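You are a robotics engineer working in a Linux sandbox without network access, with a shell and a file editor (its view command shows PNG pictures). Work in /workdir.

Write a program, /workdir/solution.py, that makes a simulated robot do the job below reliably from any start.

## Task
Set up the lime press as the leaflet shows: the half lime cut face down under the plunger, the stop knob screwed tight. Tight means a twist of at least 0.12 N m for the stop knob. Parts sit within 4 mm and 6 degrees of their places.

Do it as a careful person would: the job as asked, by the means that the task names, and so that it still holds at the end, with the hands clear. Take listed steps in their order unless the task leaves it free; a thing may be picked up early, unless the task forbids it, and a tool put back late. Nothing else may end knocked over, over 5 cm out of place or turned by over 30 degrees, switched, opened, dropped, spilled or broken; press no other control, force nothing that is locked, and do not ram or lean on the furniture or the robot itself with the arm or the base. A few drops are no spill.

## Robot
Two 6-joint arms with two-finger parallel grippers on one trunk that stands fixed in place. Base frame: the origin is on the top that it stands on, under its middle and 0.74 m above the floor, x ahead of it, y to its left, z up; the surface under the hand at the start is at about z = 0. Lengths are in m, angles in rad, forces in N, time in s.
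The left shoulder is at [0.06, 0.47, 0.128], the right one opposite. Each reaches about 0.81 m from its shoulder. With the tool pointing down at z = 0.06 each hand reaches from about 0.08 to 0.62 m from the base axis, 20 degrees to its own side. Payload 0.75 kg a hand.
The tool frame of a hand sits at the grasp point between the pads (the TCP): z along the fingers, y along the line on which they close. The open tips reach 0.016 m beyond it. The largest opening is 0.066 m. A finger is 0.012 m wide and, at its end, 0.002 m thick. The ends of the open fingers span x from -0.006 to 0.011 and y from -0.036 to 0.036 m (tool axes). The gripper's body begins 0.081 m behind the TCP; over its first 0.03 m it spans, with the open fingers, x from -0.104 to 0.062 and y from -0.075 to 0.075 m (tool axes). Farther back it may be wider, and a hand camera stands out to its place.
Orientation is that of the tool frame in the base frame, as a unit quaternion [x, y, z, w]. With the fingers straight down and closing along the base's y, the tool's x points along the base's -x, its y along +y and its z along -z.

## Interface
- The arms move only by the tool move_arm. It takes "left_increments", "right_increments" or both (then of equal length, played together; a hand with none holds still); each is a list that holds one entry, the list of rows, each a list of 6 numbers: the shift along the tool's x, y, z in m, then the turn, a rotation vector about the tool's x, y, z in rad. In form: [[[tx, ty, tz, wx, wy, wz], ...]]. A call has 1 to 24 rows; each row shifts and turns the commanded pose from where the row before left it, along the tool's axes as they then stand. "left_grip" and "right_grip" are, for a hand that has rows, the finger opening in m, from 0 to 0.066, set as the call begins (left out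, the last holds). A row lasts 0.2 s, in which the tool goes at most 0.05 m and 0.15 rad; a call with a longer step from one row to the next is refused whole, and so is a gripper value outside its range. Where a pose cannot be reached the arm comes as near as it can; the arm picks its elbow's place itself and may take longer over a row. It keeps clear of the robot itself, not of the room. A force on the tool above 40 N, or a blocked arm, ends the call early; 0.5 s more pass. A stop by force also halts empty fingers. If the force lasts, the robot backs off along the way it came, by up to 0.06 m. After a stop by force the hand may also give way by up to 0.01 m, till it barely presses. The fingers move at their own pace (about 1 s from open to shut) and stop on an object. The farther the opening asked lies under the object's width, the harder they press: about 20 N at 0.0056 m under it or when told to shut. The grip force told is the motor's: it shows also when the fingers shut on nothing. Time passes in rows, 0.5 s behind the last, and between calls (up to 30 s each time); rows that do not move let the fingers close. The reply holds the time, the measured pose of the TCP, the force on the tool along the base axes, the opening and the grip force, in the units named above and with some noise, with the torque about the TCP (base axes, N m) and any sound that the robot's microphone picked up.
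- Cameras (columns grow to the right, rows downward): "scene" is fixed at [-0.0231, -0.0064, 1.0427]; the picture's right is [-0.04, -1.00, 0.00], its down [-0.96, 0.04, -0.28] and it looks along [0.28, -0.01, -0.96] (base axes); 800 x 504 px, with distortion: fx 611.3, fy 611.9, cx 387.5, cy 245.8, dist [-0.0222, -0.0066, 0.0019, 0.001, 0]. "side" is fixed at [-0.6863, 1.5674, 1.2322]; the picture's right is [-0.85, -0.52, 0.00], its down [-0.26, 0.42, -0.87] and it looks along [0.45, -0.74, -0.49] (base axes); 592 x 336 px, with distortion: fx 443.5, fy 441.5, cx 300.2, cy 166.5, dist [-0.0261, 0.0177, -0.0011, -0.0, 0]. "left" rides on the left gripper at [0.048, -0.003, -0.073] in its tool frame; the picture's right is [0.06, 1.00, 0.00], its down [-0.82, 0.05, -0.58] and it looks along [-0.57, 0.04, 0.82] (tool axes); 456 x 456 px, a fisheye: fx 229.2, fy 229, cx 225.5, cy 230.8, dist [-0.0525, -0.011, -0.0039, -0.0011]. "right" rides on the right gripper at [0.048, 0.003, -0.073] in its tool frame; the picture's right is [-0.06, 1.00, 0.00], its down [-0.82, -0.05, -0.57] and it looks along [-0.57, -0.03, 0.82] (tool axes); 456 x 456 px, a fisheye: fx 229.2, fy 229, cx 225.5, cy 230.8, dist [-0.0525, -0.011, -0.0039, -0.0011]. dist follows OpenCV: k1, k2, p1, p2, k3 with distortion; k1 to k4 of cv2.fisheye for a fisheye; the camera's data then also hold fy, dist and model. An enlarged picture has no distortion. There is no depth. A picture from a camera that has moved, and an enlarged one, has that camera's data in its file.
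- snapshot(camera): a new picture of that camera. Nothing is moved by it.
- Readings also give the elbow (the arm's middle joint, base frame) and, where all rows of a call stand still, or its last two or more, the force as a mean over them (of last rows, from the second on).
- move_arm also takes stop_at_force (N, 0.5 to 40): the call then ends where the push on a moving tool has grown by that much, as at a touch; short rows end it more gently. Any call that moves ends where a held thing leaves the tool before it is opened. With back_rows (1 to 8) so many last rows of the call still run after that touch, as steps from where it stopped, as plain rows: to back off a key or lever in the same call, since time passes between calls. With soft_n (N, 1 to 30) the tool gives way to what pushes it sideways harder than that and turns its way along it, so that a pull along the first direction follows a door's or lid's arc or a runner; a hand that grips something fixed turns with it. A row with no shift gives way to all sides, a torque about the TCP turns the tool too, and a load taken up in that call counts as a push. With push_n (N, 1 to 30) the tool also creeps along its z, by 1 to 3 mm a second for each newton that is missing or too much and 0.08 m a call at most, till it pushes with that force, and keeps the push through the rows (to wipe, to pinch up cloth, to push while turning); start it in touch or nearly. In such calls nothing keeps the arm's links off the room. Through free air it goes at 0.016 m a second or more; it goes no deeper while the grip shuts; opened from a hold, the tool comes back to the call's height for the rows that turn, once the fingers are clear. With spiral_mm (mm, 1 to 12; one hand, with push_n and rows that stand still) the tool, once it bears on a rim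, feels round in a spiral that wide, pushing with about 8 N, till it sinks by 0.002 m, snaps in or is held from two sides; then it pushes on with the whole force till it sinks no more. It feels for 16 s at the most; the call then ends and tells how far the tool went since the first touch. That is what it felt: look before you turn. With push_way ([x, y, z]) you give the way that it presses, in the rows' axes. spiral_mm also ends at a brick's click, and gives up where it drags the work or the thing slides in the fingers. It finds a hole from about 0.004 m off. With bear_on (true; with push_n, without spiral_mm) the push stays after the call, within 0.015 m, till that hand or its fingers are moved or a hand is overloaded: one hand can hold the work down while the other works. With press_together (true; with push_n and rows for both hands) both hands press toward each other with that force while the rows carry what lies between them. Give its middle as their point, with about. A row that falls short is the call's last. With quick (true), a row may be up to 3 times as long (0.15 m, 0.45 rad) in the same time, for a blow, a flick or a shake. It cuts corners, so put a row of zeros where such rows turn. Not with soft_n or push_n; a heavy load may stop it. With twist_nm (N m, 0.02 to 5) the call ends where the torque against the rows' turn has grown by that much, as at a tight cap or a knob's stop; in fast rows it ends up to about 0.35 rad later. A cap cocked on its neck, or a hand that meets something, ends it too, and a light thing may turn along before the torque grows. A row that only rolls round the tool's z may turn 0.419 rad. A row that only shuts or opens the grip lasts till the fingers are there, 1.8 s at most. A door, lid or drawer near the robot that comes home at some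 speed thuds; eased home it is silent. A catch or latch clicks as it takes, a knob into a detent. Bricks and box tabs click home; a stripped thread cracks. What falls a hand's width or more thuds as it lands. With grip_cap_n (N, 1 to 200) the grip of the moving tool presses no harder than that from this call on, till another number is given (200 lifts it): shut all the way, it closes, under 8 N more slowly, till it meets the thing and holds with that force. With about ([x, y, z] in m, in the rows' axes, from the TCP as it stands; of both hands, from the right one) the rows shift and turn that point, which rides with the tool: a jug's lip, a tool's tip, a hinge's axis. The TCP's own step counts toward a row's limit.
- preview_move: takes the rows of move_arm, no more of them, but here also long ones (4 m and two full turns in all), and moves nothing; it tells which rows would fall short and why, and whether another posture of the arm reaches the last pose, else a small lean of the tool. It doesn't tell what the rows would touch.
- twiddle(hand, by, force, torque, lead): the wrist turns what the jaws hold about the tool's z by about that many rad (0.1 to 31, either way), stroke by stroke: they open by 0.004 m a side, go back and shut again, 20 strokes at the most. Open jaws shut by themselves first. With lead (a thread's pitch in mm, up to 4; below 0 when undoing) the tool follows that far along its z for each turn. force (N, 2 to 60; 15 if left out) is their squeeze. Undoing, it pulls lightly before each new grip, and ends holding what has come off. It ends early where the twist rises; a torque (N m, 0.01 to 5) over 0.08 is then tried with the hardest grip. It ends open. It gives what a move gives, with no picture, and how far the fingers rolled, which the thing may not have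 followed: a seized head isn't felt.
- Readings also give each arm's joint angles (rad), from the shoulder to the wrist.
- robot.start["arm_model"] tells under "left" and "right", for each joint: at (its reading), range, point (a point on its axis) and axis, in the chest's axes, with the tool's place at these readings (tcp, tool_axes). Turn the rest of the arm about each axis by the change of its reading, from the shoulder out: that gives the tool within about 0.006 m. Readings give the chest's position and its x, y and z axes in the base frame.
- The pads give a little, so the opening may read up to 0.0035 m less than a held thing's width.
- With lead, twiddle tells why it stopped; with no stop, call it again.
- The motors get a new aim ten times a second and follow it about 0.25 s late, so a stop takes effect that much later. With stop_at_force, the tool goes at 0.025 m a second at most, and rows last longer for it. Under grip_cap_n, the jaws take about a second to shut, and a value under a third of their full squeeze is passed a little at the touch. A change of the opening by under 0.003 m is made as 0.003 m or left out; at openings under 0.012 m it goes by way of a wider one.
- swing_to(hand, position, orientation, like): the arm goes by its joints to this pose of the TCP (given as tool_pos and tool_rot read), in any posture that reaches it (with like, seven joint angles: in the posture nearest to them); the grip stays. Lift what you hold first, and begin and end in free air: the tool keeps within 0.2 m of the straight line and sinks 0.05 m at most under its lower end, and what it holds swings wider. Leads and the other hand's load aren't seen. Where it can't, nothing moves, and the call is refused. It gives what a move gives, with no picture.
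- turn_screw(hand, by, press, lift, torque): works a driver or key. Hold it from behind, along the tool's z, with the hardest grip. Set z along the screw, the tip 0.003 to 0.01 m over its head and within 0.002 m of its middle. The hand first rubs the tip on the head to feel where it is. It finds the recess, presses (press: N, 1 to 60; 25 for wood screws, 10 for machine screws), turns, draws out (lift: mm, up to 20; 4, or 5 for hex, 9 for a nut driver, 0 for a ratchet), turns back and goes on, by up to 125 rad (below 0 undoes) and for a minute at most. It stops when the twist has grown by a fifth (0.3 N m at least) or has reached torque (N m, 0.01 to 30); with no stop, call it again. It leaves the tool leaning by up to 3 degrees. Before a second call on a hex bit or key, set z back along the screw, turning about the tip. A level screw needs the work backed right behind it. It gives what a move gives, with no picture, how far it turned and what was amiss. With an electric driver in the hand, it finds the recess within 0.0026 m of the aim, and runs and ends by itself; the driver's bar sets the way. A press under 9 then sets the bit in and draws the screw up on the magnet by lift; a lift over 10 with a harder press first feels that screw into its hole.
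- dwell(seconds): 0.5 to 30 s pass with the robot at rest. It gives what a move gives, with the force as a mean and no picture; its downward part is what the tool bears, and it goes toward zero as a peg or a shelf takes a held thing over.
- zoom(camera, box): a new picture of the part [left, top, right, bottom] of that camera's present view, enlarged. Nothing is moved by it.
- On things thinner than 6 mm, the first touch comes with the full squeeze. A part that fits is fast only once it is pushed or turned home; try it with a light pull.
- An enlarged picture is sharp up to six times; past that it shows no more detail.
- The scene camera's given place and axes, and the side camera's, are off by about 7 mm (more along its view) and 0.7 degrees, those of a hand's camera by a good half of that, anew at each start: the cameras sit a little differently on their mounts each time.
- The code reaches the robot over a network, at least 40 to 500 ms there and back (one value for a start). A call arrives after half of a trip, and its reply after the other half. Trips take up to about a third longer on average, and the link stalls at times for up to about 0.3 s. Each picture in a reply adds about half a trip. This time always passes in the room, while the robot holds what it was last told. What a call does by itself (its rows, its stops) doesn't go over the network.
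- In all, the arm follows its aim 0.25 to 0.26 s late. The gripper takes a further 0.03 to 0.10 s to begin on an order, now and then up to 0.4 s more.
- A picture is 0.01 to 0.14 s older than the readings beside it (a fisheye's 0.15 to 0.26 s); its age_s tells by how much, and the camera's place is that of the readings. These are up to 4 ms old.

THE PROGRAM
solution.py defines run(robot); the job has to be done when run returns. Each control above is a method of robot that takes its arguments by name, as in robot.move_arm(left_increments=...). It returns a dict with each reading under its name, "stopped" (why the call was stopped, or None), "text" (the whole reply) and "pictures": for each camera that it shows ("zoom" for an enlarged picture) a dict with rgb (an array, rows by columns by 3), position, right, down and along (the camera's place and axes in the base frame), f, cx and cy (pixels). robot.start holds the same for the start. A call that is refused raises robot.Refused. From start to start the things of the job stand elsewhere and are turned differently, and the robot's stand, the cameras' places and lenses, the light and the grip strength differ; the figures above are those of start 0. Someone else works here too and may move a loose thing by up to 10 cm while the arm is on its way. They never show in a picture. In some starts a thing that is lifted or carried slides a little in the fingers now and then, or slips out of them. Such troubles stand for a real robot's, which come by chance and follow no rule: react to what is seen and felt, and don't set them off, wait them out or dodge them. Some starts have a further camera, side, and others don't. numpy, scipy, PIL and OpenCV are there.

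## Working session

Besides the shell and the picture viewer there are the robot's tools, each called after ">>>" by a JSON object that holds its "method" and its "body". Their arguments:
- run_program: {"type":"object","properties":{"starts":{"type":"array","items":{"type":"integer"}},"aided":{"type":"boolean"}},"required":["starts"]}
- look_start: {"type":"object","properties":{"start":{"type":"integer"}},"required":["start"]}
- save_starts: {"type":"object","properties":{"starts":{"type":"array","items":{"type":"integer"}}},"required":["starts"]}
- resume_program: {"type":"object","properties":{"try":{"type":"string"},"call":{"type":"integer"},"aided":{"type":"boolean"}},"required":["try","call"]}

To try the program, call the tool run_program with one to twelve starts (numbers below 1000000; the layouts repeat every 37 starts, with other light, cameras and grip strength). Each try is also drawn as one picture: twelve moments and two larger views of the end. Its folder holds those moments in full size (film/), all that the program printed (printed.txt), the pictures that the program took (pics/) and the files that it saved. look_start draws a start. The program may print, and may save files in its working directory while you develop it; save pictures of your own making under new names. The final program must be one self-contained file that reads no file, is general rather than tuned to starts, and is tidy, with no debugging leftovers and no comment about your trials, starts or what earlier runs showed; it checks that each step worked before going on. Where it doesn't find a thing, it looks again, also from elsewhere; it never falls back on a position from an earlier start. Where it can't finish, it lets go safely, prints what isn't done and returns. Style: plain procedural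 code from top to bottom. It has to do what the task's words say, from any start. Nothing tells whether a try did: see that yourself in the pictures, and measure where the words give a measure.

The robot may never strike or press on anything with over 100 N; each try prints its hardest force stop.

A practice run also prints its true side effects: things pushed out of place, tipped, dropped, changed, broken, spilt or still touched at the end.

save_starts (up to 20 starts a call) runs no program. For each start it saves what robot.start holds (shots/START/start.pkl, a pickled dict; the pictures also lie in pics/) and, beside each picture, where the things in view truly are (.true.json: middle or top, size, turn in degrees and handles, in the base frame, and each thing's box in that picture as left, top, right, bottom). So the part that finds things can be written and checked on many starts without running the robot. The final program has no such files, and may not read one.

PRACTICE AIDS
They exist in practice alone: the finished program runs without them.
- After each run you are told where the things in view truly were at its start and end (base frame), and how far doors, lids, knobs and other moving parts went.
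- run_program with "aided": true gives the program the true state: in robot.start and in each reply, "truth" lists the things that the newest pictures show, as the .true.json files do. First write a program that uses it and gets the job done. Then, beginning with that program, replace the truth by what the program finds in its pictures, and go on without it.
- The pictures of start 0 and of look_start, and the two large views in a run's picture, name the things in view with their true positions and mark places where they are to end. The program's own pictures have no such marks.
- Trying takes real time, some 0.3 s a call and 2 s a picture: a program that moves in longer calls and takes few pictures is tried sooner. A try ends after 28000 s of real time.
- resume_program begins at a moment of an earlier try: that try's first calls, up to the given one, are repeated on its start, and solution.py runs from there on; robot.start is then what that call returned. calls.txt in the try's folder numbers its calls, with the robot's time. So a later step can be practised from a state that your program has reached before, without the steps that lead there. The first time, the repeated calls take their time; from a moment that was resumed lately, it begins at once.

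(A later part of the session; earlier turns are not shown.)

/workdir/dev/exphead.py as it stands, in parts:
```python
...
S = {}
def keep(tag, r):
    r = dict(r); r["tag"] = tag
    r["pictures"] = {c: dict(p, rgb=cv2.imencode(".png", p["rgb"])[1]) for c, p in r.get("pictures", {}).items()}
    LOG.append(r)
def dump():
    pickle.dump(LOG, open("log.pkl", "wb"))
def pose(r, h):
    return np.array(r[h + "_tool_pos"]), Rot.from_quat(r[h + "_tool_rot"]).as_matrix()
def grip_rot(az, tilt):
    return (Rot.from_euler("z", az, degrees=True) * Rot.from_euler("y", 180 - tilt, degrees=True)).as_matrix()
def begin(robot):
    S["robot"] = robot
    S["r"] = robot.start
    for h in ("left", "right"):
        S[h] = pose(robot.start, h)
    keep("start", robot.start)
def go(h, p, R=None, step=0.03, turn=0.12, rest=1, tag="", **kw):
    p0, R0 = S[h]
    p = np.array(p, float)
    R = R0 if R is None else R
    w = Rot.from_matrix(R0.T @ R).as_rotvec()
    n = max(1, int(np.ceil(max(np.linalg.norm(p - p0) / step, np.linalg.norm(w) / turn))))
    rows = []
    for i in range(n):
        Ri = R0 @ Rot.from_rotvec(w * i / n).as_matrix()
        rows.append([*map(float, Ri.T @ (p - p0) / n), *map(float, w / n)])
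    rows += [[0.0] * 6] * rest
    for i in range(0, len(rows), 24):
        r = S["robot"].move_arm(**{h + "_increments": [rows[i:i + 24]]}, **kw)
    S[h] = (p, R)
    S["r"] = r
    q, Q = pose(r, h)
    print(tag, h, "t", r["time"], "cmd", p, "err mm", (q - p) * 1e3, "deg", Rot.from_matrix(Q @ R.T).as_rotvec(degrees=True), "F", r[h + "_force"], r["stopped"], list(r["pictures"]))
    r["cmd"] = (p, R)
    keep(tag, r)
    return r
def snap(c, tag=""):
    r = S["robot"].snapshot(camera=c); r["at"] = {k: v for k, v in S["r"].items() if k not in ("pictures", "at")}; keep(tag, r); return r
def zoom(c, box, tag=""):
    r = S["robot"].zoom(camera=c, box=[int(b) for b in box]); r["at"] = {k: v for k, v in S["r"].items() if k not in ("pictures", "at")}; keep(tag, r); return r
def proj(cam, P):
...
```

View /workdir/pics/a.png

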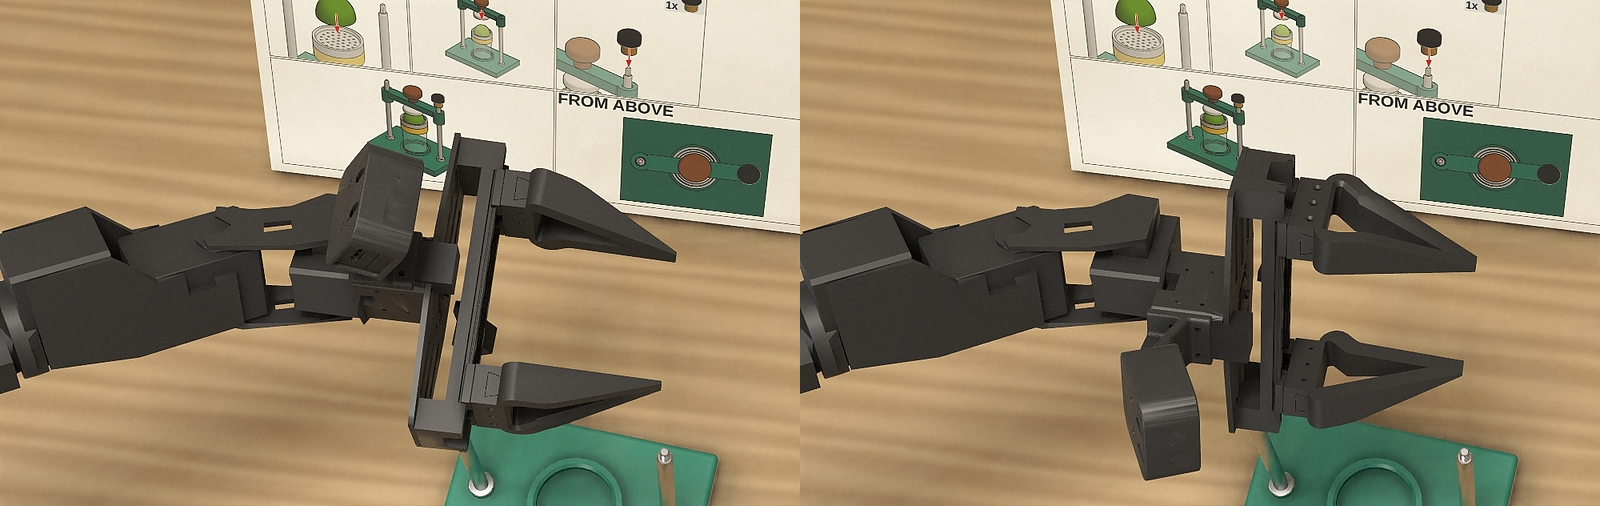

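```bash
cd /workdir/dev && cat > kin.py <<'E'
import numpy as np, pickle, json, glob
from scipy.spatial.transform import Rotation as Rot
def truth(i):
    T={}
    for f in glob.glob(f'/workdir/shots/{i}/pics/*.true.json'):
        for t in json.load(open(f))['things']: T[t['name'].split()[-1]]=t
    return T
def start(i): return pickle.load(open(f'/workdir/shots/{i}/start.pkl','rb'))
def fk_model(m,q):
    R=np.eye(3); t=np.zeros(3)
    for j in range(7):
        a=np.array(m['axis'][j]); p=np.array(m['point'][j])
        Rj=Rot.from_rotvec(a*(q[j]-m['at'][j])).as_matrix()
        t=t+R@(p-Rj@p); R=R@Rj
    return R@np.array(m['tcp'])+t+[0,0,0.128], R@np.array(m['tool_axes']).T
if __name__=='__main__':
    np.set_printoptions(precision=4,suppress=True,linewidth=200)
    for i in (0,11,5):
        s=start(i)
        for h in ('left','right'):
            m=s['arm_model'][h]
            p,R=fk_model(m,np.zeros(7)); print(h,p,R.ravel())
            P=np.array(m['point']); print([np.linalg.norm(P[b]-P[a]).round(4) for a,b in ((1,3),(3,5),(5,6))], np.linalg.norm(P[5]-m['tcp']))
            for j in (0,1,3,4,5,6):
                q=np.zeros(7); q[j]=0.01
                if i==0: print('   ',j,Rot.from_matrix(fk_model(m,q)[1]@R.T).as_rotvec()/0.01)
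    for i in range(37):
        T=truth(i); b=np.array(T['base']['centre'][:2]); a=np.radians(T['base']['yaw']); u=np.array([np.cos(a),np.sin(a)])
        L=np.array([.06,.47]); Rr=np.array([.06,-.47])
        def rel(S):
            d=b-S; ang=(np.degrees(np.arctan2(d[1],d[0]))-T['base']['yaw'])%180-90
            return f"{np.linalg.norm(d):.3f} +{np.linalg.norm(d+.065*u):.3f} -{np.linalg.norm(d-.065*u):.3f} off{ang:4.0f}"
        print(i,'R',rel(Rr),'| L',rel(L),'| left start',start(i)['left_tool_pos'][1]<0.3,'| parts from R',*[f"{np.linalg.norm(np.array(T[k]['centre'][:2])-Rr):.2f}" for k in 'glass collar strainer lime bar knob'.split()])
E
python3 kin.py
```

```text
left [0.1195 0.47   0.9277] [ 1.      0.0006 -0.0007 -0.0006  1.      0.0001  0.0007 -0.      1.    ]
[np.float64(0.3059), np.float64(0.3), np.float64(0.1047)] 0.19972668825172063
    0 [ 0. -0. -1.]
    1 [-0.0001  1.     -0.    ]
    3 [-0.0001  1.      0.    ]
    4 [-0. -0. -1.]
    5 [-0.0002  1.     -0.    ]
    6 [-0.0001 -0.0001 -1.    ]
right [ 0.1195 -0.4701  0.9277] [ 1.     -0.0008 -0.001   0.0008  1.     -0.0001  0.0011  0.0001  1.    ]
[np.float64(0.3059), np.float64(0.3), np.float64(0.1047)] 0.19971987883032574
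    0 [-0.  0.  1.]
    1 [ 0.  1. -0.]
    3 [0. 1. 0.]
    4 [-0.0001 -0.      1.    ]
    5 [-0.      1.      0.0001]
    6 [-0.0002 -0.0001  1.    ]
left [0.1194 0.4699 0.9279] [ 1.      0.0009 -0.001  -0.0008  1.     -0.0001  0.001   0.0001  1.    ]
[np.float64(0.3059), np.float64(0.3), np.float64(0.1048)] 0.19981864277389136
right [ 0.1194 -0.47    0.9278] [ 1.     -0.0007 -0.0007  0.0006  1.      0.      0.0007  0.      1.    ]
[np.float64(0.3058), np.float64(0.3), np.float64(0.1048)] 0.19981126094392176
left [0.1195 0.47   0.9277] [ 1.      0.0008 -0.0008 -0.0009  1.     -0.      0.0008  0.      1.    ]
[np.float64(0.3059), np.float64(0.2999), np.float64(0.1047)] 0.19971887742524488
right [ 0.1196 -0.47    0.9278] [ 1.     -0.0008 -0.0008  0.0008  1.      0.0001  0.0008 -0.0001  1.    ]
[np.float64(0.3059), np.float64(0.3), np.float64(0.1047)] 0.19971622367749695
0 R 0.586 +0.563 -0.616 off -24 | L 0.465 +0.437 -0.499 off  29 | left start True | parts from R 0.20 0.31 0.54 0.43 0.51 0.39
1 R 0.580 +0.640 -0.521 off  67 | L 0.477 +0.423 -0.533 off -59 | left start True | parts from R 0.19 0.35 0.25 0.40 0.49 0.34
2 R 0.557 +0.618 -0.498 off -67 | L 0.531 +0.527 -0.543 off  -7 | left start False | parts from R 0.20 0.19 0.45 0.33 0.43 0.28
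3 R 0.575 +0.573 -0.585 off   5 | L 0.509 +0.569 -0.451 off  65 | left start False | parts from R 0.39 0.29 0.18 0.25 0.45 0.37
4 R 0.447 +0.491 -0.408 off -40 | L 0.538 +0.536 -0.548 off  -5 | left start False | parts from R 0.43 0.20 0.21 0.29 0.40 0.29
5 R 0.473 +0.523 -0.427 off  48 | L 0.548 +0.484 -0.613 off -86 | left start False | parts from R 0.23 0.33 0.16 0.33 0.43 0.31
6 R 0.564 +0.567 -0.568 off   0 | L 0.451 +0.499 -0.408 off  45 | left start True | parts from R 0.43 0.26 0.28 0.61 0.48 0.36
7 R 0.513 +0.490 -0.542 off -24 | L 0.478 +0.468 -0.497 off  13 | left start False | parts from R 0.20 0.19 0.42 0.32 0.37 0.31
8 R 0.583 +0.551 -0.621 off  33 | L 0.402 +0.463 -0.342 off  68 | left start False | parts from R 0.54 0.21 0.24 0.41 0.48 0.37
9 R 0.561 +0.554 -0.575 off  -9 | L 0.445 +0.414 -0.483 off  32 | left start True | parts from R 0.51 0.27 0.32 0.32 0.38 0.30
10 R 0.587 +0.540 -0.636 off -48 | L 0.438 +0.443 -0.442 off  -1 | left start True | parts from R 0.29 0.42 0.20 0.53 0.48 0.37
11 R 0.552 +0.487 -0.616 off  83 | L 0.431 +0.490 -0.374 off -63 | left start False | parts from R 0.35 0.19 0.19 0.30 0.44 0.32
12 R 0.535 +0.570 -0.505 off  30 | L 0.449 +0.391 -0.508 off  65 | left start False | parts from R 0.53 0.27 0.16 0.38 0.38 0.33
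13 R 0.517 +0.452 -0.581 off -85 | L 0.502 +0.546 -0.463 off -40 | left start False | parts from R 0.31 0.27 0.17 0.27 0.42 0.34
14 R 0.507 +0.457 -0.561 off  53 | L 0.511 +0.575 -0.447 off -81 | left start False | parts from R 0.31 0.44 0.20 0.37 0.35 0.34
15 R 0.546 +0.566 -0.533 off -15 | L 0.470 +0.506 -0.441 off  30 | left start False | parts from R 0.60 0.21 0.37 0.47 0.47 0.35
16 R 0.478 +0.524 -0.436 off  43 | L 0.551 +0.486 -0.616 off -89 | left start False | parts from R 0.44 0.44 0.30 0.30 0.15 0.32
17 R 0.546 +0.481 -0.610 off  84 | L 0.419 +0.481 -0.359 off -70 | left start True | parts from R 0.44 0.38 0.21 0.53 0.30 0.28
18 R 0.568 +0.506 -0.630 off  72 | L 0.437 +0.497 -0.378 off -66 | left start True | parts from R 0.22 0.36 0.46 0.57 0.38 0.29
19 R 0.543 +0.530 -0.562 off -14 | L 0.529 +0.487 -0.575 off  43 | left start True | parts from R 0.47 0.16 0.38 0.45 0.38 0.33
20 R 0.569 +0.574 -0.570 off  -2 | L 0.388 +0.415 -0.371 off  20 | left start True | parts from R 0.31 0.18 0.48 0.55 0.25 0.33
21 R 0.460 +0.524 -0.395 off -83 | L 0.519 +0.471 -0.571 off -51 | left start False | parts from R 0.19 0.49 0.43 0.19 0.36 0.29
22 R 0.533 +0.556 -0.518 off -17 | L 0.510 +0.549 -0.476 off  34 | left start True | parts from R 0.50 0.29 0.28 0.23 0.43 0.37
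23 R 0.601 +0.579 -0.628 off  22 | L 0.442 +0.505 -0.380 off  74 | left start True | parts from R 0.45 0.34 0.36 0.24 0.50 0.40
24 R 0.487 +0.545 -0.431 off -62 | L 0.493 +0.465 -0.527 off -29 | left start False | parts from R 0.41 0.38 0.17 0.22 0.28 0.33
25 R 0.565 +0.500 -0.630 off -90 | L 0.409 +0.466 -0.355 off -59 | left start True | parts from R 0.33 0.54 0.27 0.26 0.49 0.40
26 R 0.428 +0.379 -0.481 off  52 | L 0.563 +0.628 -0.498 off  89 | left start False | parts from R 0.40 0.45 0.15 0.23 0.33 0.28
27 R 0.554 +0.510 -0.601 off  45 | L 0.407 +0.469 -0.347 off  69 | left start True | parts from R 0.30 0.14 0.27 0.53 0.44 0.34
28 R 0.519 +0.581 -0.456 off  74 | L 0.517 +0.464 -0.572 off -56 | left start False | parts from R 0.29 0.24 0.18 0.49 0.39 0.31
29 R 0.591 +0.639 -0.546 off  46 | L 0.415 +0.350 -0.480 off  88 | left start True | parts from R 0.38 0.19 0.58 0.53 0.45 0.39
30 R 0.591 +0.648 -0.536 off  60 | L 0.401 +0.337 -0.466 off -82 | left start True | parts from R 0.26 0.45 0.30 0.14 0.49 0.35
31 R 0.524 +0.583 -0.467 off -64 | L 0.455 +0.425 -0.492 off -31 | left start False | parts from R 0.24 0.25 0.35 0.18 0.43 0.32
32 R 0.517 +0.570 -0.467 off -52 | L 0.495 +0.489 -0.509 off  -9 | left start True | parts from R 0.38 0.53 0.28 0.34 0.46 0.34
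33 R 0.518 +0.463 -0.575 off -60 | L 0.459 +0.493 -0.432 off -28 | left start False | parts from R 0.33 0.23 0.25 0.50 0.42 0.30
34 R 0.609 +0.551 -0.667 off  64 | L 0.442 +0.501 -0.386 off -63 | left start True | parts from R 0.38 0.51 0.22 0.47 0.46 0.38
35 R 0.600 +0.540 -0.661 off  69 | L 0.450 +0.506 -0.397 off -57 | left start True | parts from R 0.33 0.49 0.42 0.23 0.48 0.40
36 R 0.590 +0.647 -0.534 off -60 | L 0.438 +0.429 -0.456 off -12 | left start True | parts from R 0.30 0.33 0.19 0.45 0.51 0.40
```

```bash
cd /workdir/dev && python3 - <<'E'
s=open('exphead.py').read()
a=s.index('def go(h'); b=s.index('def snap(')
new='''SH = {"left": np.array([0.06, 0.47, 0.128]), "right": np.array([0.06, -0.47, 0.128])}
def ry(a): return np.array([[np.cos(a), 0, np.sin(a)], [0, 1, 0], [-np.sin(a), 0, np.cos(a)]])
def rz(a): return np.array([[np.cos(a), -np.sin(a), 0], [np.sin(a), np.cos(a), 0], [0, 0, 1]])
def fk(h, q):
    A = rz(q[0]) @ ry(q[1]); B = A @ ry(q[2]); R = B @ rz(q[3]) @ ry(q[4]) @ rz(q[5])
    return SH[h] + A @ [0.0595, 0, 0.3] + 0.3 * B[:, 2] + 0.1998 * R[:, 2], R
def ik(h, p, R):
    d = p - 0.1998 * R[:, 2] - SH[h]
    L1, L2, D = np.hypot(0.0595, 0.3), 0.3, np.linalg.norm(d)
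    assert D < L1 + L2, ("reach", p, D)
    off = np.arctan2(0.0595, 0.3)
    q0 = np.arctan2(d[1], d[0])
    q1 = np.arctan2(np.hypot(d[0], d[1]), d[2]) - np.arccos((L1**2 + D**2 - L2**2) / (2 * L1 * D)) - off
    q2 = np.pi - np.arccos((L1**2 + L2**2 - D**2) / (2 * L1 * L2)) + off
    M = (rz(q0) @ ry(q1 + q2)).T @ R
    return np.array([q0, q1, q2, np.arctan2(M[1, 2], M[0, 2]), np.arccos(M[2, 2]), np.arctan2(M[2, 1], -M[2, 0])])
def play(h, poses, rest=1, tag="", **kw):
    p0, R0 = S[h]
    rows = []
    for p, R in poses:
        rows.append([*map(float, R0.T @ (p - p0)), *map(float, Rot.from_matrix(R0.T @ R).as_rotvec())])
        p0, R0 = p, R
    rows += [[0.0] * 6] * rest
    for i in range(0, len(rows), 24):
        r = S["robot"].move_arm(**{h + "_increments": [rows[i:i + 24]]}, **kw)
    S[h] = (p0, R0)
    S["r"] = r
    q, Q = pose(r, h)
    e = Rot.from_matrix(Q @ R0.T).as_rotvec(degrees=True)
    extra = [l for l in r["text"].split("\\n") if not l.startswith(("time", "left", "right", "chest"))]
    print(tag, h, "t", r["time"], "cmd", p0, "err", (q - p0) * 1e3, e.round(1), "F", r[h + "_force"], "w", r[h + "_gripper_width"], r[h + "_gripper_force"], r["stopped"], extra)
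    if np.linalg.norm(q - p0) > 0.02 or np.linalg.norm(e) > 4:
        S[h] = (q, Q)
    r["cmd"] = (p0, R0)
    keep(tag, r)
    return r
def go(h, p, R=None, step=0.035, turn=0.12, joint=False, **kw):
    p0, R0 = S[h]
    p = np.array(p, float)
    R = R0 if R is None else R
    if joint:
        a, b = ik(h, p0, R0), ik(h, p, R)
        n = max(1, int(np.ceil(max(np.abs(b - a).max() / 0.1, np.linalg.norm(p - p0) / 0.03, np.linalg.norm(b - a) / 0.11))))
        return play(h, [fk(h, a + (b - a) * (i + 1) / n) for i in range(n)], **kw)
    w = Rot.from_matrix(R0.T @ R).as_rotvec()
    n = max(1, int(np.ceil(max(np.linalg.norm(p - p0) / step, np.linalg.norm(w) / turn))))
    return play(h, [(p0 + (p - p0) * (i + 1) / n, R0 @ Rot.from_rotvec(w * (i + 1) / n).as_matrix()) for i in range(n)], **kw)
def scenezoom(P, half, tag):
    cam = S["robot"].start["pictures"]["scene"]
    u, v = proj(cam, P)
    return zoom("scene", [max(0, u - half * 1.58), max(0, v - half), min(800, u + half * 1.58), min(504, v + half)], tag)
def handzoom(h, P, half, tag):
    cam = snap(h, tag)["pictures"][h]
    u, v = np.clip(proj(cam, P), half, 456 - half)
    zoom(h, [u - half, v - half, u + half, v + half], tag + "z")
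def run(robot):
    begin(robot)
    try:
        main(robot)
    finally:
        dump()
'''
open('exphead.py','w').write(s[:a]+new+s[b:])
E
cat exphead.py - > ../solution.py <<'E'
VIEWS = [
 ("left", [0.25, 0.25, 0.28], -60, 10, None, "l4", 0),
 ("left", [0.22, 0.10, 0.26], -90, 0, "B", "base1", 110),
 ("left", [0.22, 0.10, 0.26], -140, 10, "B", "base2", 110),
 ("left", [0.29, 0.06, 0.26], -170, 10, "B", "base3", 110),
 ("left", [0.29, 0.06, 0.17], -170, 20, "B", "base4", 130),
 ("left", [0.29, 0.06, 0.10], -170, 25, "B", "base5", 130),
 ("left", [0.29, 0.06, 0.26], -170, 10, None, "", 0),
 ("left", [0.30, 0.35, 0.26], -30, 0, None, "", 0),
 ("right", [0.44, -0.30, 0.11], 0, 15, [0.464, -0.291, 0.04], "bar1", 130),
 ("right", [0.41, -0.28, 0.06], -20, 35, [0.464, -0.291, 0.04], "bar2", 130),
 ("right", [0.36, -0.28, 0.14], 30, 20, None, "", 0),
 ("right", [0.30, -0.255, 0.07], 60, 10, [0.3, -0.255, 0.024], "knob1", 60),
 ("right", [0.34, -0.24, 0.12], 120, 20, None, "", 0),
 ("right", [0.33, -0.24, 0.05], 170, 35, [0.3, -0.255, 0.024], "knob2", 70),
 ("right", [0.30, -0.19, 0.07], 150, 40, [0.234, -0.168, 0.04], "glass1", 80),
 ("right", [0.30, -0.19, 0.14], 120, 20, None, "", 0),
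 ("right", [0.234, -0.168, 0.12], 90, 20, [0.234, -0.168, 0.04], "glass2", 80),
 ("right", [0.25, -0.30, 0.16], 60, 0, None, "", 0),
 ("right", [0.25, -0.426, 0.06], -60, 15, [0.247, -0.426, 0.011], "collar1", 80),
 ("right", [0.25, -0.35, 0.14], 60, 0, None, "", 0),
 ("right", [0.16, -0.308, 0.06], 170, 10, [0.151, -0.308, 0.01], "strainer1", 80),
 ("right", [0.25, -0.35, 0.2], 60, 0, None, "", 0)]
def main(robot):
    cam = robot.start["pictures"]["scene"]
    P = np.array([0.20, 0.06, 0.36])
    look = P - cam["position"]; look /= np.linalg.norm(look)
    z = np.cross(look, [0, 0, 1.0]); z = np.array([0.2, -1, 0]); z = z - look * (z @ look); z /= np.linalg.norm(z)
    for k, roll in enumerate((0, 90, 180)):
        R = np.column_stack([look, np.cross(z, look), z]) @ rz(np.radians(roll))
        print(ik("right", P, np.diag([1, -1, -1.]) @ R))
    Rr = lambda roll: np.column_stack([look, np.cross(-z, look), -z]) @ rz(np.radians(roll))
    go("right", [0.22, -0.1, 0.36], grip_rot(70, 20), joint=True)
    for roll in (0, -90, 90):
        print(ik("right", P, Rr(roll)))
        go("right", P, Rr(roll), joint=True, tag="roll%d" % roll)
        scenezoom(P - 0.09 * Rr(0)[:, 2], 95, "grip%d" % roll)
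    go("right", P, Rr(0), joint=True)
    go("right", [0.30, -0.35, 0.25], grip_rot(0, 0), joint=True)
    for h, p, az, tilt, T, tag, half in VIEWS:
        go(h, p, grip_rot(az, tilt), joint=True, rest=3, tag=tag)
        if T is not None:
            handzoom(h, [0.202, 0.063, 0.09] if T == "B" else T, half, tag)
E
cd .. && python3 - <<'E'
from solution import *
for h,p,az,t,*_ in VIEWS: print(h, np.degrees(ik(h,np.array(p),grip_rot(az,t))).round(0))
import pickle
cam=pickle.load(open('shots/11/start.pkl','rb'))['pictures']['scene']
P = np.array([0.20, 0.06, 0.36])
look = P - cam["position"]; look /= np.linalg.norm(look)
z = np.array([0.2, -1, 0]); z = z - look * (z @ look); z /= np.linalg.norm(z)
for roll in (0,-90,90): print(np.degrees(ik('right',P,np.column_stack([look, np.cross(-z, look), -z]) @ rz(np.radians(roll)))).round(0))
E
```

```text
left [-48. -19. 100.  -2.  89.  12.]
left [-67.   9.  72.  -0.  99.  23.]
left [-62.   7.  75. -10.  95.  77.]
left [-57.  29.  42. -10. 112. 110.]
left [-53.  29.  62. -18.  98. 116.]
left [-52.  33.  70. -22.  90. 121.]
left [-57.  29.  42. -10. 112. 110.]
left [-27. -17. 102.  -0.  95.   3.]
right [ 27.   7. 106.  -8.  54.  32.]
right [ 43.   9. 121. -48.  44.  97.]
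right [ 33. -10. 121.  -1.  49.   4.]
right [ 40.  -4. 127.   5.  47. -23.]
right [ 29.   4. 109.  21.  69. -99.]
right [  29.   25.   97.   21.   87. -148.]
right [  32.   21.  103.   35.   81. -132.]
right [ 39.   2. 107.  21.  69. -88.]
right [ 53.  -8. 122.  15.  50. -45.]
right [ 42. -18. 122.   0.  76. -18.]
right [ 28. -22. 148. -18.  55.  99.]
right [ 32. -23. 130.   0.  73. -28.]
right [  49.  -18.  144.   10.   60. -126.]
right [ 32. -25. 120.   0.  85. -28.]
[  61.    6.   98.  109.   44. -136.]
[ 61.   6.  98. 109.  44. 134.]
[ 61.   6.  98. 109.  44. -46.]
```

>>> {"method": "run_program", "body": {"starts": [11], "aided": true}}

```text
start 11: the program ran to its end; ended at 122 s after 64 calls; force stops 0; side effects: none; picture: runs/008_start11/film.png
truly, at the start (base frame, m): lime press base middle [0.202, 0.063, 0.092], turned -98.0 degrees; juice glass middle [0.234, -0.168, 0.04], turned 101.0 degrees; drip collar middle [0.247, -0.426, 0.011], turned -112.0 degrees; pip strainer middle [0.151, -0.308, 0.01], turned -97.0 degrees; half lime middle [0.316, -0.321, 0.023], turned -18.0 degrees; plunger bar middle [0.464, -0.291, 0.032], turned 72.0 degrees; stop knob middle [0.3, -0.255, 0.024], turned -154.0 degrees; press board middle [0.285, -0.25, 0.005], turned -90.0 degrees; lime press leaflet middle [0.528, 0.098, 0.133], turned -93.0 degrees
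truly, at the end (base frame, m): lime press base middle [0.202, 0.063, 0.092], turned -98.0 degrees; juice glass middle [0.234, -0.168, 0.04], turned 101.0 degrees; drip collar middle [0.247, -0.426, 0.011], turned -112.0 degrees; pip strainer middle [0.151, -0.308, 0.01], turned -97.0 degrees; half lime middle [0.316, -0.321, 0.023], turned -18.0 degrees; plunger bar middle [0.464, -0.291, 0.032], turned 72.0 degrees; stop knob middle [0.282, -0.235, 0.024], turned -151.0 degrees; press board middle [0.285, -0.25, 0.005], turned -90.0 degrees; lime press leaflet middle [0.528, 0.098, 0.133], turned -93.0 degrees
]
base1 left t 48.1 cmd [0.22 0.1  0.26] err [-0.2  0.9 -3.5] [ 0.6 -0.5  0.2] F [-3.5, 6.9, -4.7] w 0.0661 0.2 None []
base2 left t 51.5 cmd [0.22 0.1  0.26] err [ 1.9 -2.3 -9.3] [ 1.7 -0.1  0.2] F [3.2, -7.4, 2.7] w 0.0661 0.1 None []
base3 left t 54.7 cmd [0.29 0.06 0.26] err [ 0.3 -0.1 -3.5] [ 0.8 -0.5  0.2] F [-7.4, 10.8, -7.3] w 0.0661 0.1 None []
base4 left t 57.1 cmd [0.29 0.06 0.17] err [ 2.5 -0.7 -5.9] [ 1.1 -0.6 -0.2] F [3.7, -5.7, 2.1] w 0.0661 0.0 None []
base5 left t 59.1 cmd [0.29 0.06 0.1 ] err [ 2.2  0.6 -0.4] [ 0.5 -0.7 -0.1] F [0.8, -0.9, 3.2] w 0.0661 0.1 None []
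 left t 62.0 cmd [0.29 0.06 0.26] err [  2.   -2.8 -15.5] [ 2.2  0.4 -0.3] F [0.7, -1.2, -4.1] w 0.0661 0.0 None []
 left t 68.1 cmd [0.3  0.35 0.26] err [ 1.3 -3.  -1.3] [ 0.4  0.2 -0.3] F [5.5, -2.4, 3.6] w 0.0661 0.1 None []
bar1 right t 70.8 cmd [ 0.44 -0.3   0.11] err [ 1.4 -1.3  2.6] [ 0.  -0.1 -0.2] F [1.0, 0.0, 4.0] w 0.0661 0.1 None []
bar2 right t 74.9 cmd [ 0.41 -0.28  0.06] err [ 2.  -0.2  2.1] [-0.  -0.5 -0.1] F [1.3, 0.4, 2.3] w 0.0661 0.1 None []
 right t 79.9 cmd [ 0.36 -0.28  0.14] err [-0.8 -0.4 -6.4] [-0.8  0.7  0. ] F [2.0, 2.2, -2.0] w 0.0661 0.1 None []
knob1 right t 82.1 cmd [ 0.3   -0.255  0.07 ] err [3.2 0.  2.1] [-0.3 -0.5 -0.1] F [0.4, -1.0, 3.7] w 0.0661 0.2 None []
 right t 86.3 cmd [ 0.34 -0.24  0.12] err [ 0.1 -1.1 -2. ] [-0.4 -0.1  0.1] F [-5.8, -2.9, -1.8] w 0.0661 0.1 None []
knob2 right t 89.4 cmd [ 0.33 -0.24  0.05] err [-0.  -1.7 -0.2] [-0.5 -0.3 -0.3] F [-7.7, -3.6, 0.0] w 0.0661 0.0 None []
glass1 right t 91.7 cmd [ 0.3  -0.19  0.07] err [ 2.2 -1.5 -5.4] [-0.8  0.4  0.1] F [7.5, 4.3, -2.3] w 0.0661 0.0 None []
 right t 94.9 cmd [ 0.3  -0.19  0.14] err [ 2.1 -0.4 -5.6] [-0.9  0.7  0.1] F [6.2, 5.0, -0.9] w 0.0661 0.1 None []
glass2 right t 97.8 cmd [ 0.234 -0.168  0.12 ] err [ 2.3 -0.5 -4.1] [-0.9  0.1 -0.1] F [4.6, 5.5, 0.5] w 0.0661 0.0 None []
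 right t 100.7 cmd [ 0.25 -0.3   0.16] err [ 1.6  0.4 -4.4] [-0.5  0.1  0.2] F [0.8, 2.8, -2.4] w 0.0661 0.1 None []
collar1 right t 106.0 cmd [ 0.25  -0.426  0.06 ] err [ 0.9  1.7 -0.3] [-0.2  0.   0.2] F [4.5, 3.8, -0.6] w 0.0661 0.1 None []
 right t 112.6 cmd [ 0.25 -0.35  0.14] err [-1.8 -1.2 -3.8] [-0.6  0.3  0. ] F [-1.4, -0.3, -3.0] w 0.0661 0.2 None []
strainer1 right t 117.4 cmd [ 0.16  -0.308  0.06 ] err [2.3 0.8 0.4] [-0.3 -0.7 -0.1] F [1.2, 0.0, 4.0] w 0.0661 0.0 None []
 right t 122.4 cmd [ 0.25 -0.35  0.2 ] err [-0.4 -0.8 -4.6] [-0.5  0.5 -0.1] F [1.1, 0.3, -2.6] w 0.0661 0.2 None []
```

```bash
cd /workdir/dev && cat > ut.py <<'E'
import pickle, cv2, numpy as np, glob
np.set_printoptions(precision=4, suppress=True, linewidth=200)
def load(run):
    f=glob.glob(f'/workdir/runs/{run}_*/log.pkl')[0]
    L=pickle.load(open(f,'rb'))
    for r in L:
        for p in r.get('pictures',{}).values():
            if p['rgb'].ndim<3: p['rgb']=cv2.imdecode(p['rgb'],1)
    return L
def pics(L):
    return {r['tag']:dict(list(r['pictures'].values())[0],rec=r) for r in L if r.get('pictures') and r['tag']!='start'}
def sheet(ims,cols,name='a',labels=None,scale=1):
    ims=[cv2.resize(i,None,fx=scale,fy=scale,interpolation=cv2.INTER_AREA if scale<1 else cv2.INTER_CUBIC) if scale!=1 else i for i in ims]
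    h=max(i.shape[0] for i in ims); w=max(i.shape[1] for i in ims)
    rows=-(-len(ims)//cols); out=np.zeros((rows*h,cols*w,3),np.uint8)
    for k,i in enumerate(ims):
        y,x=k//cols*h,k%cols*w; out[y:y+i.shape[0],x:x+i.shape[1]]=i[...,::-1]
        if labels: cv2.putText(out,str(labels[k]),(x+3,y+14),0,0.5,(255,0,255),1)
    cv2.imwrite(f'/workdir/pics/{name}.png',out)
E
python3 - <<'E'
from ut import *
L=load('008'); P=pics(L)
sheet([P[k]['rgb'] for k in P if k.startswith('grip')],2,'a')
ks=[k for k in P if k.startswith('base')]+['bar1','bar1z']
sheet([P[k]['rgb'] for k in ks],4,'b',ks)
ks=[k for k in P if k.startswith(('bar2','knob','glass','collar','strainer'))]
ks=[k for k in ks if k not in('knob1','glass2')]
sheet([P[k]['rgb'] for k in ks],4,'c',ks)
for r in L:
    for t in r.get('truth',[]) or []:
        if t['name']=='stop knob': print(r['tag'],t['centre'],end='; ')
E
```

```text
start [0.3, -0.255, 0.024];  [0.3, -0.255, 0.024]; roll0 [0.3, -0.255, 0.024]; grip0 [0.3, -0.255, 0.024]; roll-90 [0.3, -0.255, 0.024]; grip-90 [0.3, -0.255, 0.024]; roll90 [0.3, -0.255, 0.024]; grip90 [0.3, -0.255, 0.024];  [0.3, -0.255, 0.024];  [0.3, -0.255, 0.024]; l4 [0.3, -0.255, 0.024]; base1 [0.3, -0.255, 0.024]; base1 [0.3, -0.255, 0.024]; base1z [0.3, -0.255, 0.024]; base2 [0.3, -0.255, 0.024]; base2 [0.3, -0.255, 0.024]; base2z [0.3, -0.255, 0.024]; base3 [0.3, -0.255, 0.024]; base3 [0.3, -0.255, 0.024]; base3z [0.3, -0.255, 0.024]; base4 [0.3, -0.255, 0.024]; base4 [0.3, -0.255, 0.024]; base4z [0.3, -0.255, 0.024]; base5 [0.3, -0.255, 0.024]; base5 [0.3, -0.255, 0.024]; base5z [0.3, -0.255, 0.024];  [0.3, -0.255, 0.024];  [0.3, -0.255, 0.024]; bar1 [0.3, -0.255, 0.024]; bar1 [0.3, -0.255, 0.024]; bar1z [0.3, -0.255, 0.024]; bar2 [0.3, -0.255, 0.024]; bar2 [0.3, -0.255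, 0.024]; bar2z [0.3, -0.255, 0.024];  [0.3, -0.255, 0.024]; knob1 [0.3, -0.255, 0.024]; knob1 [0.3, -0.255, 0.024]; knob1z [0.3, -0.255, 0.024];  [0.3, -0.255, 0.024]; knob2 [0.3, -0.255, 0.024]; knob2 [0.3, -0.255, 0.024]; knob2z [0.3, -0.255, 0.024]; glass1 [0.282, -0.235, 0.024]; glass1 [0.282, -0.235, 0.024]; glass1z [0.282, -0.235, 0.024];  [0.282, -0.235, 0.024]; glass2 [0.282, -0.235, 0.024]; glass2 [0.282, -0.235, 0.024]; glass2z [0.282, -0.235, 0.024];  [0.282, -0.235, 0.024]; collar1 [0.282, -0.235, 0.024]; collar1 [0.282, -0.235, 0.024]; collar1z [0.282, -0.235, 0.024];  [0.282, -0.235, 0.024]; strainer1 [0.282, -0.235, 0.024]; strainer1 [0.282, -0.235, 0.024]; strainer1z [0.282, -0.235, 0.024];  [0.282, -0.235, 0.024]; 
```

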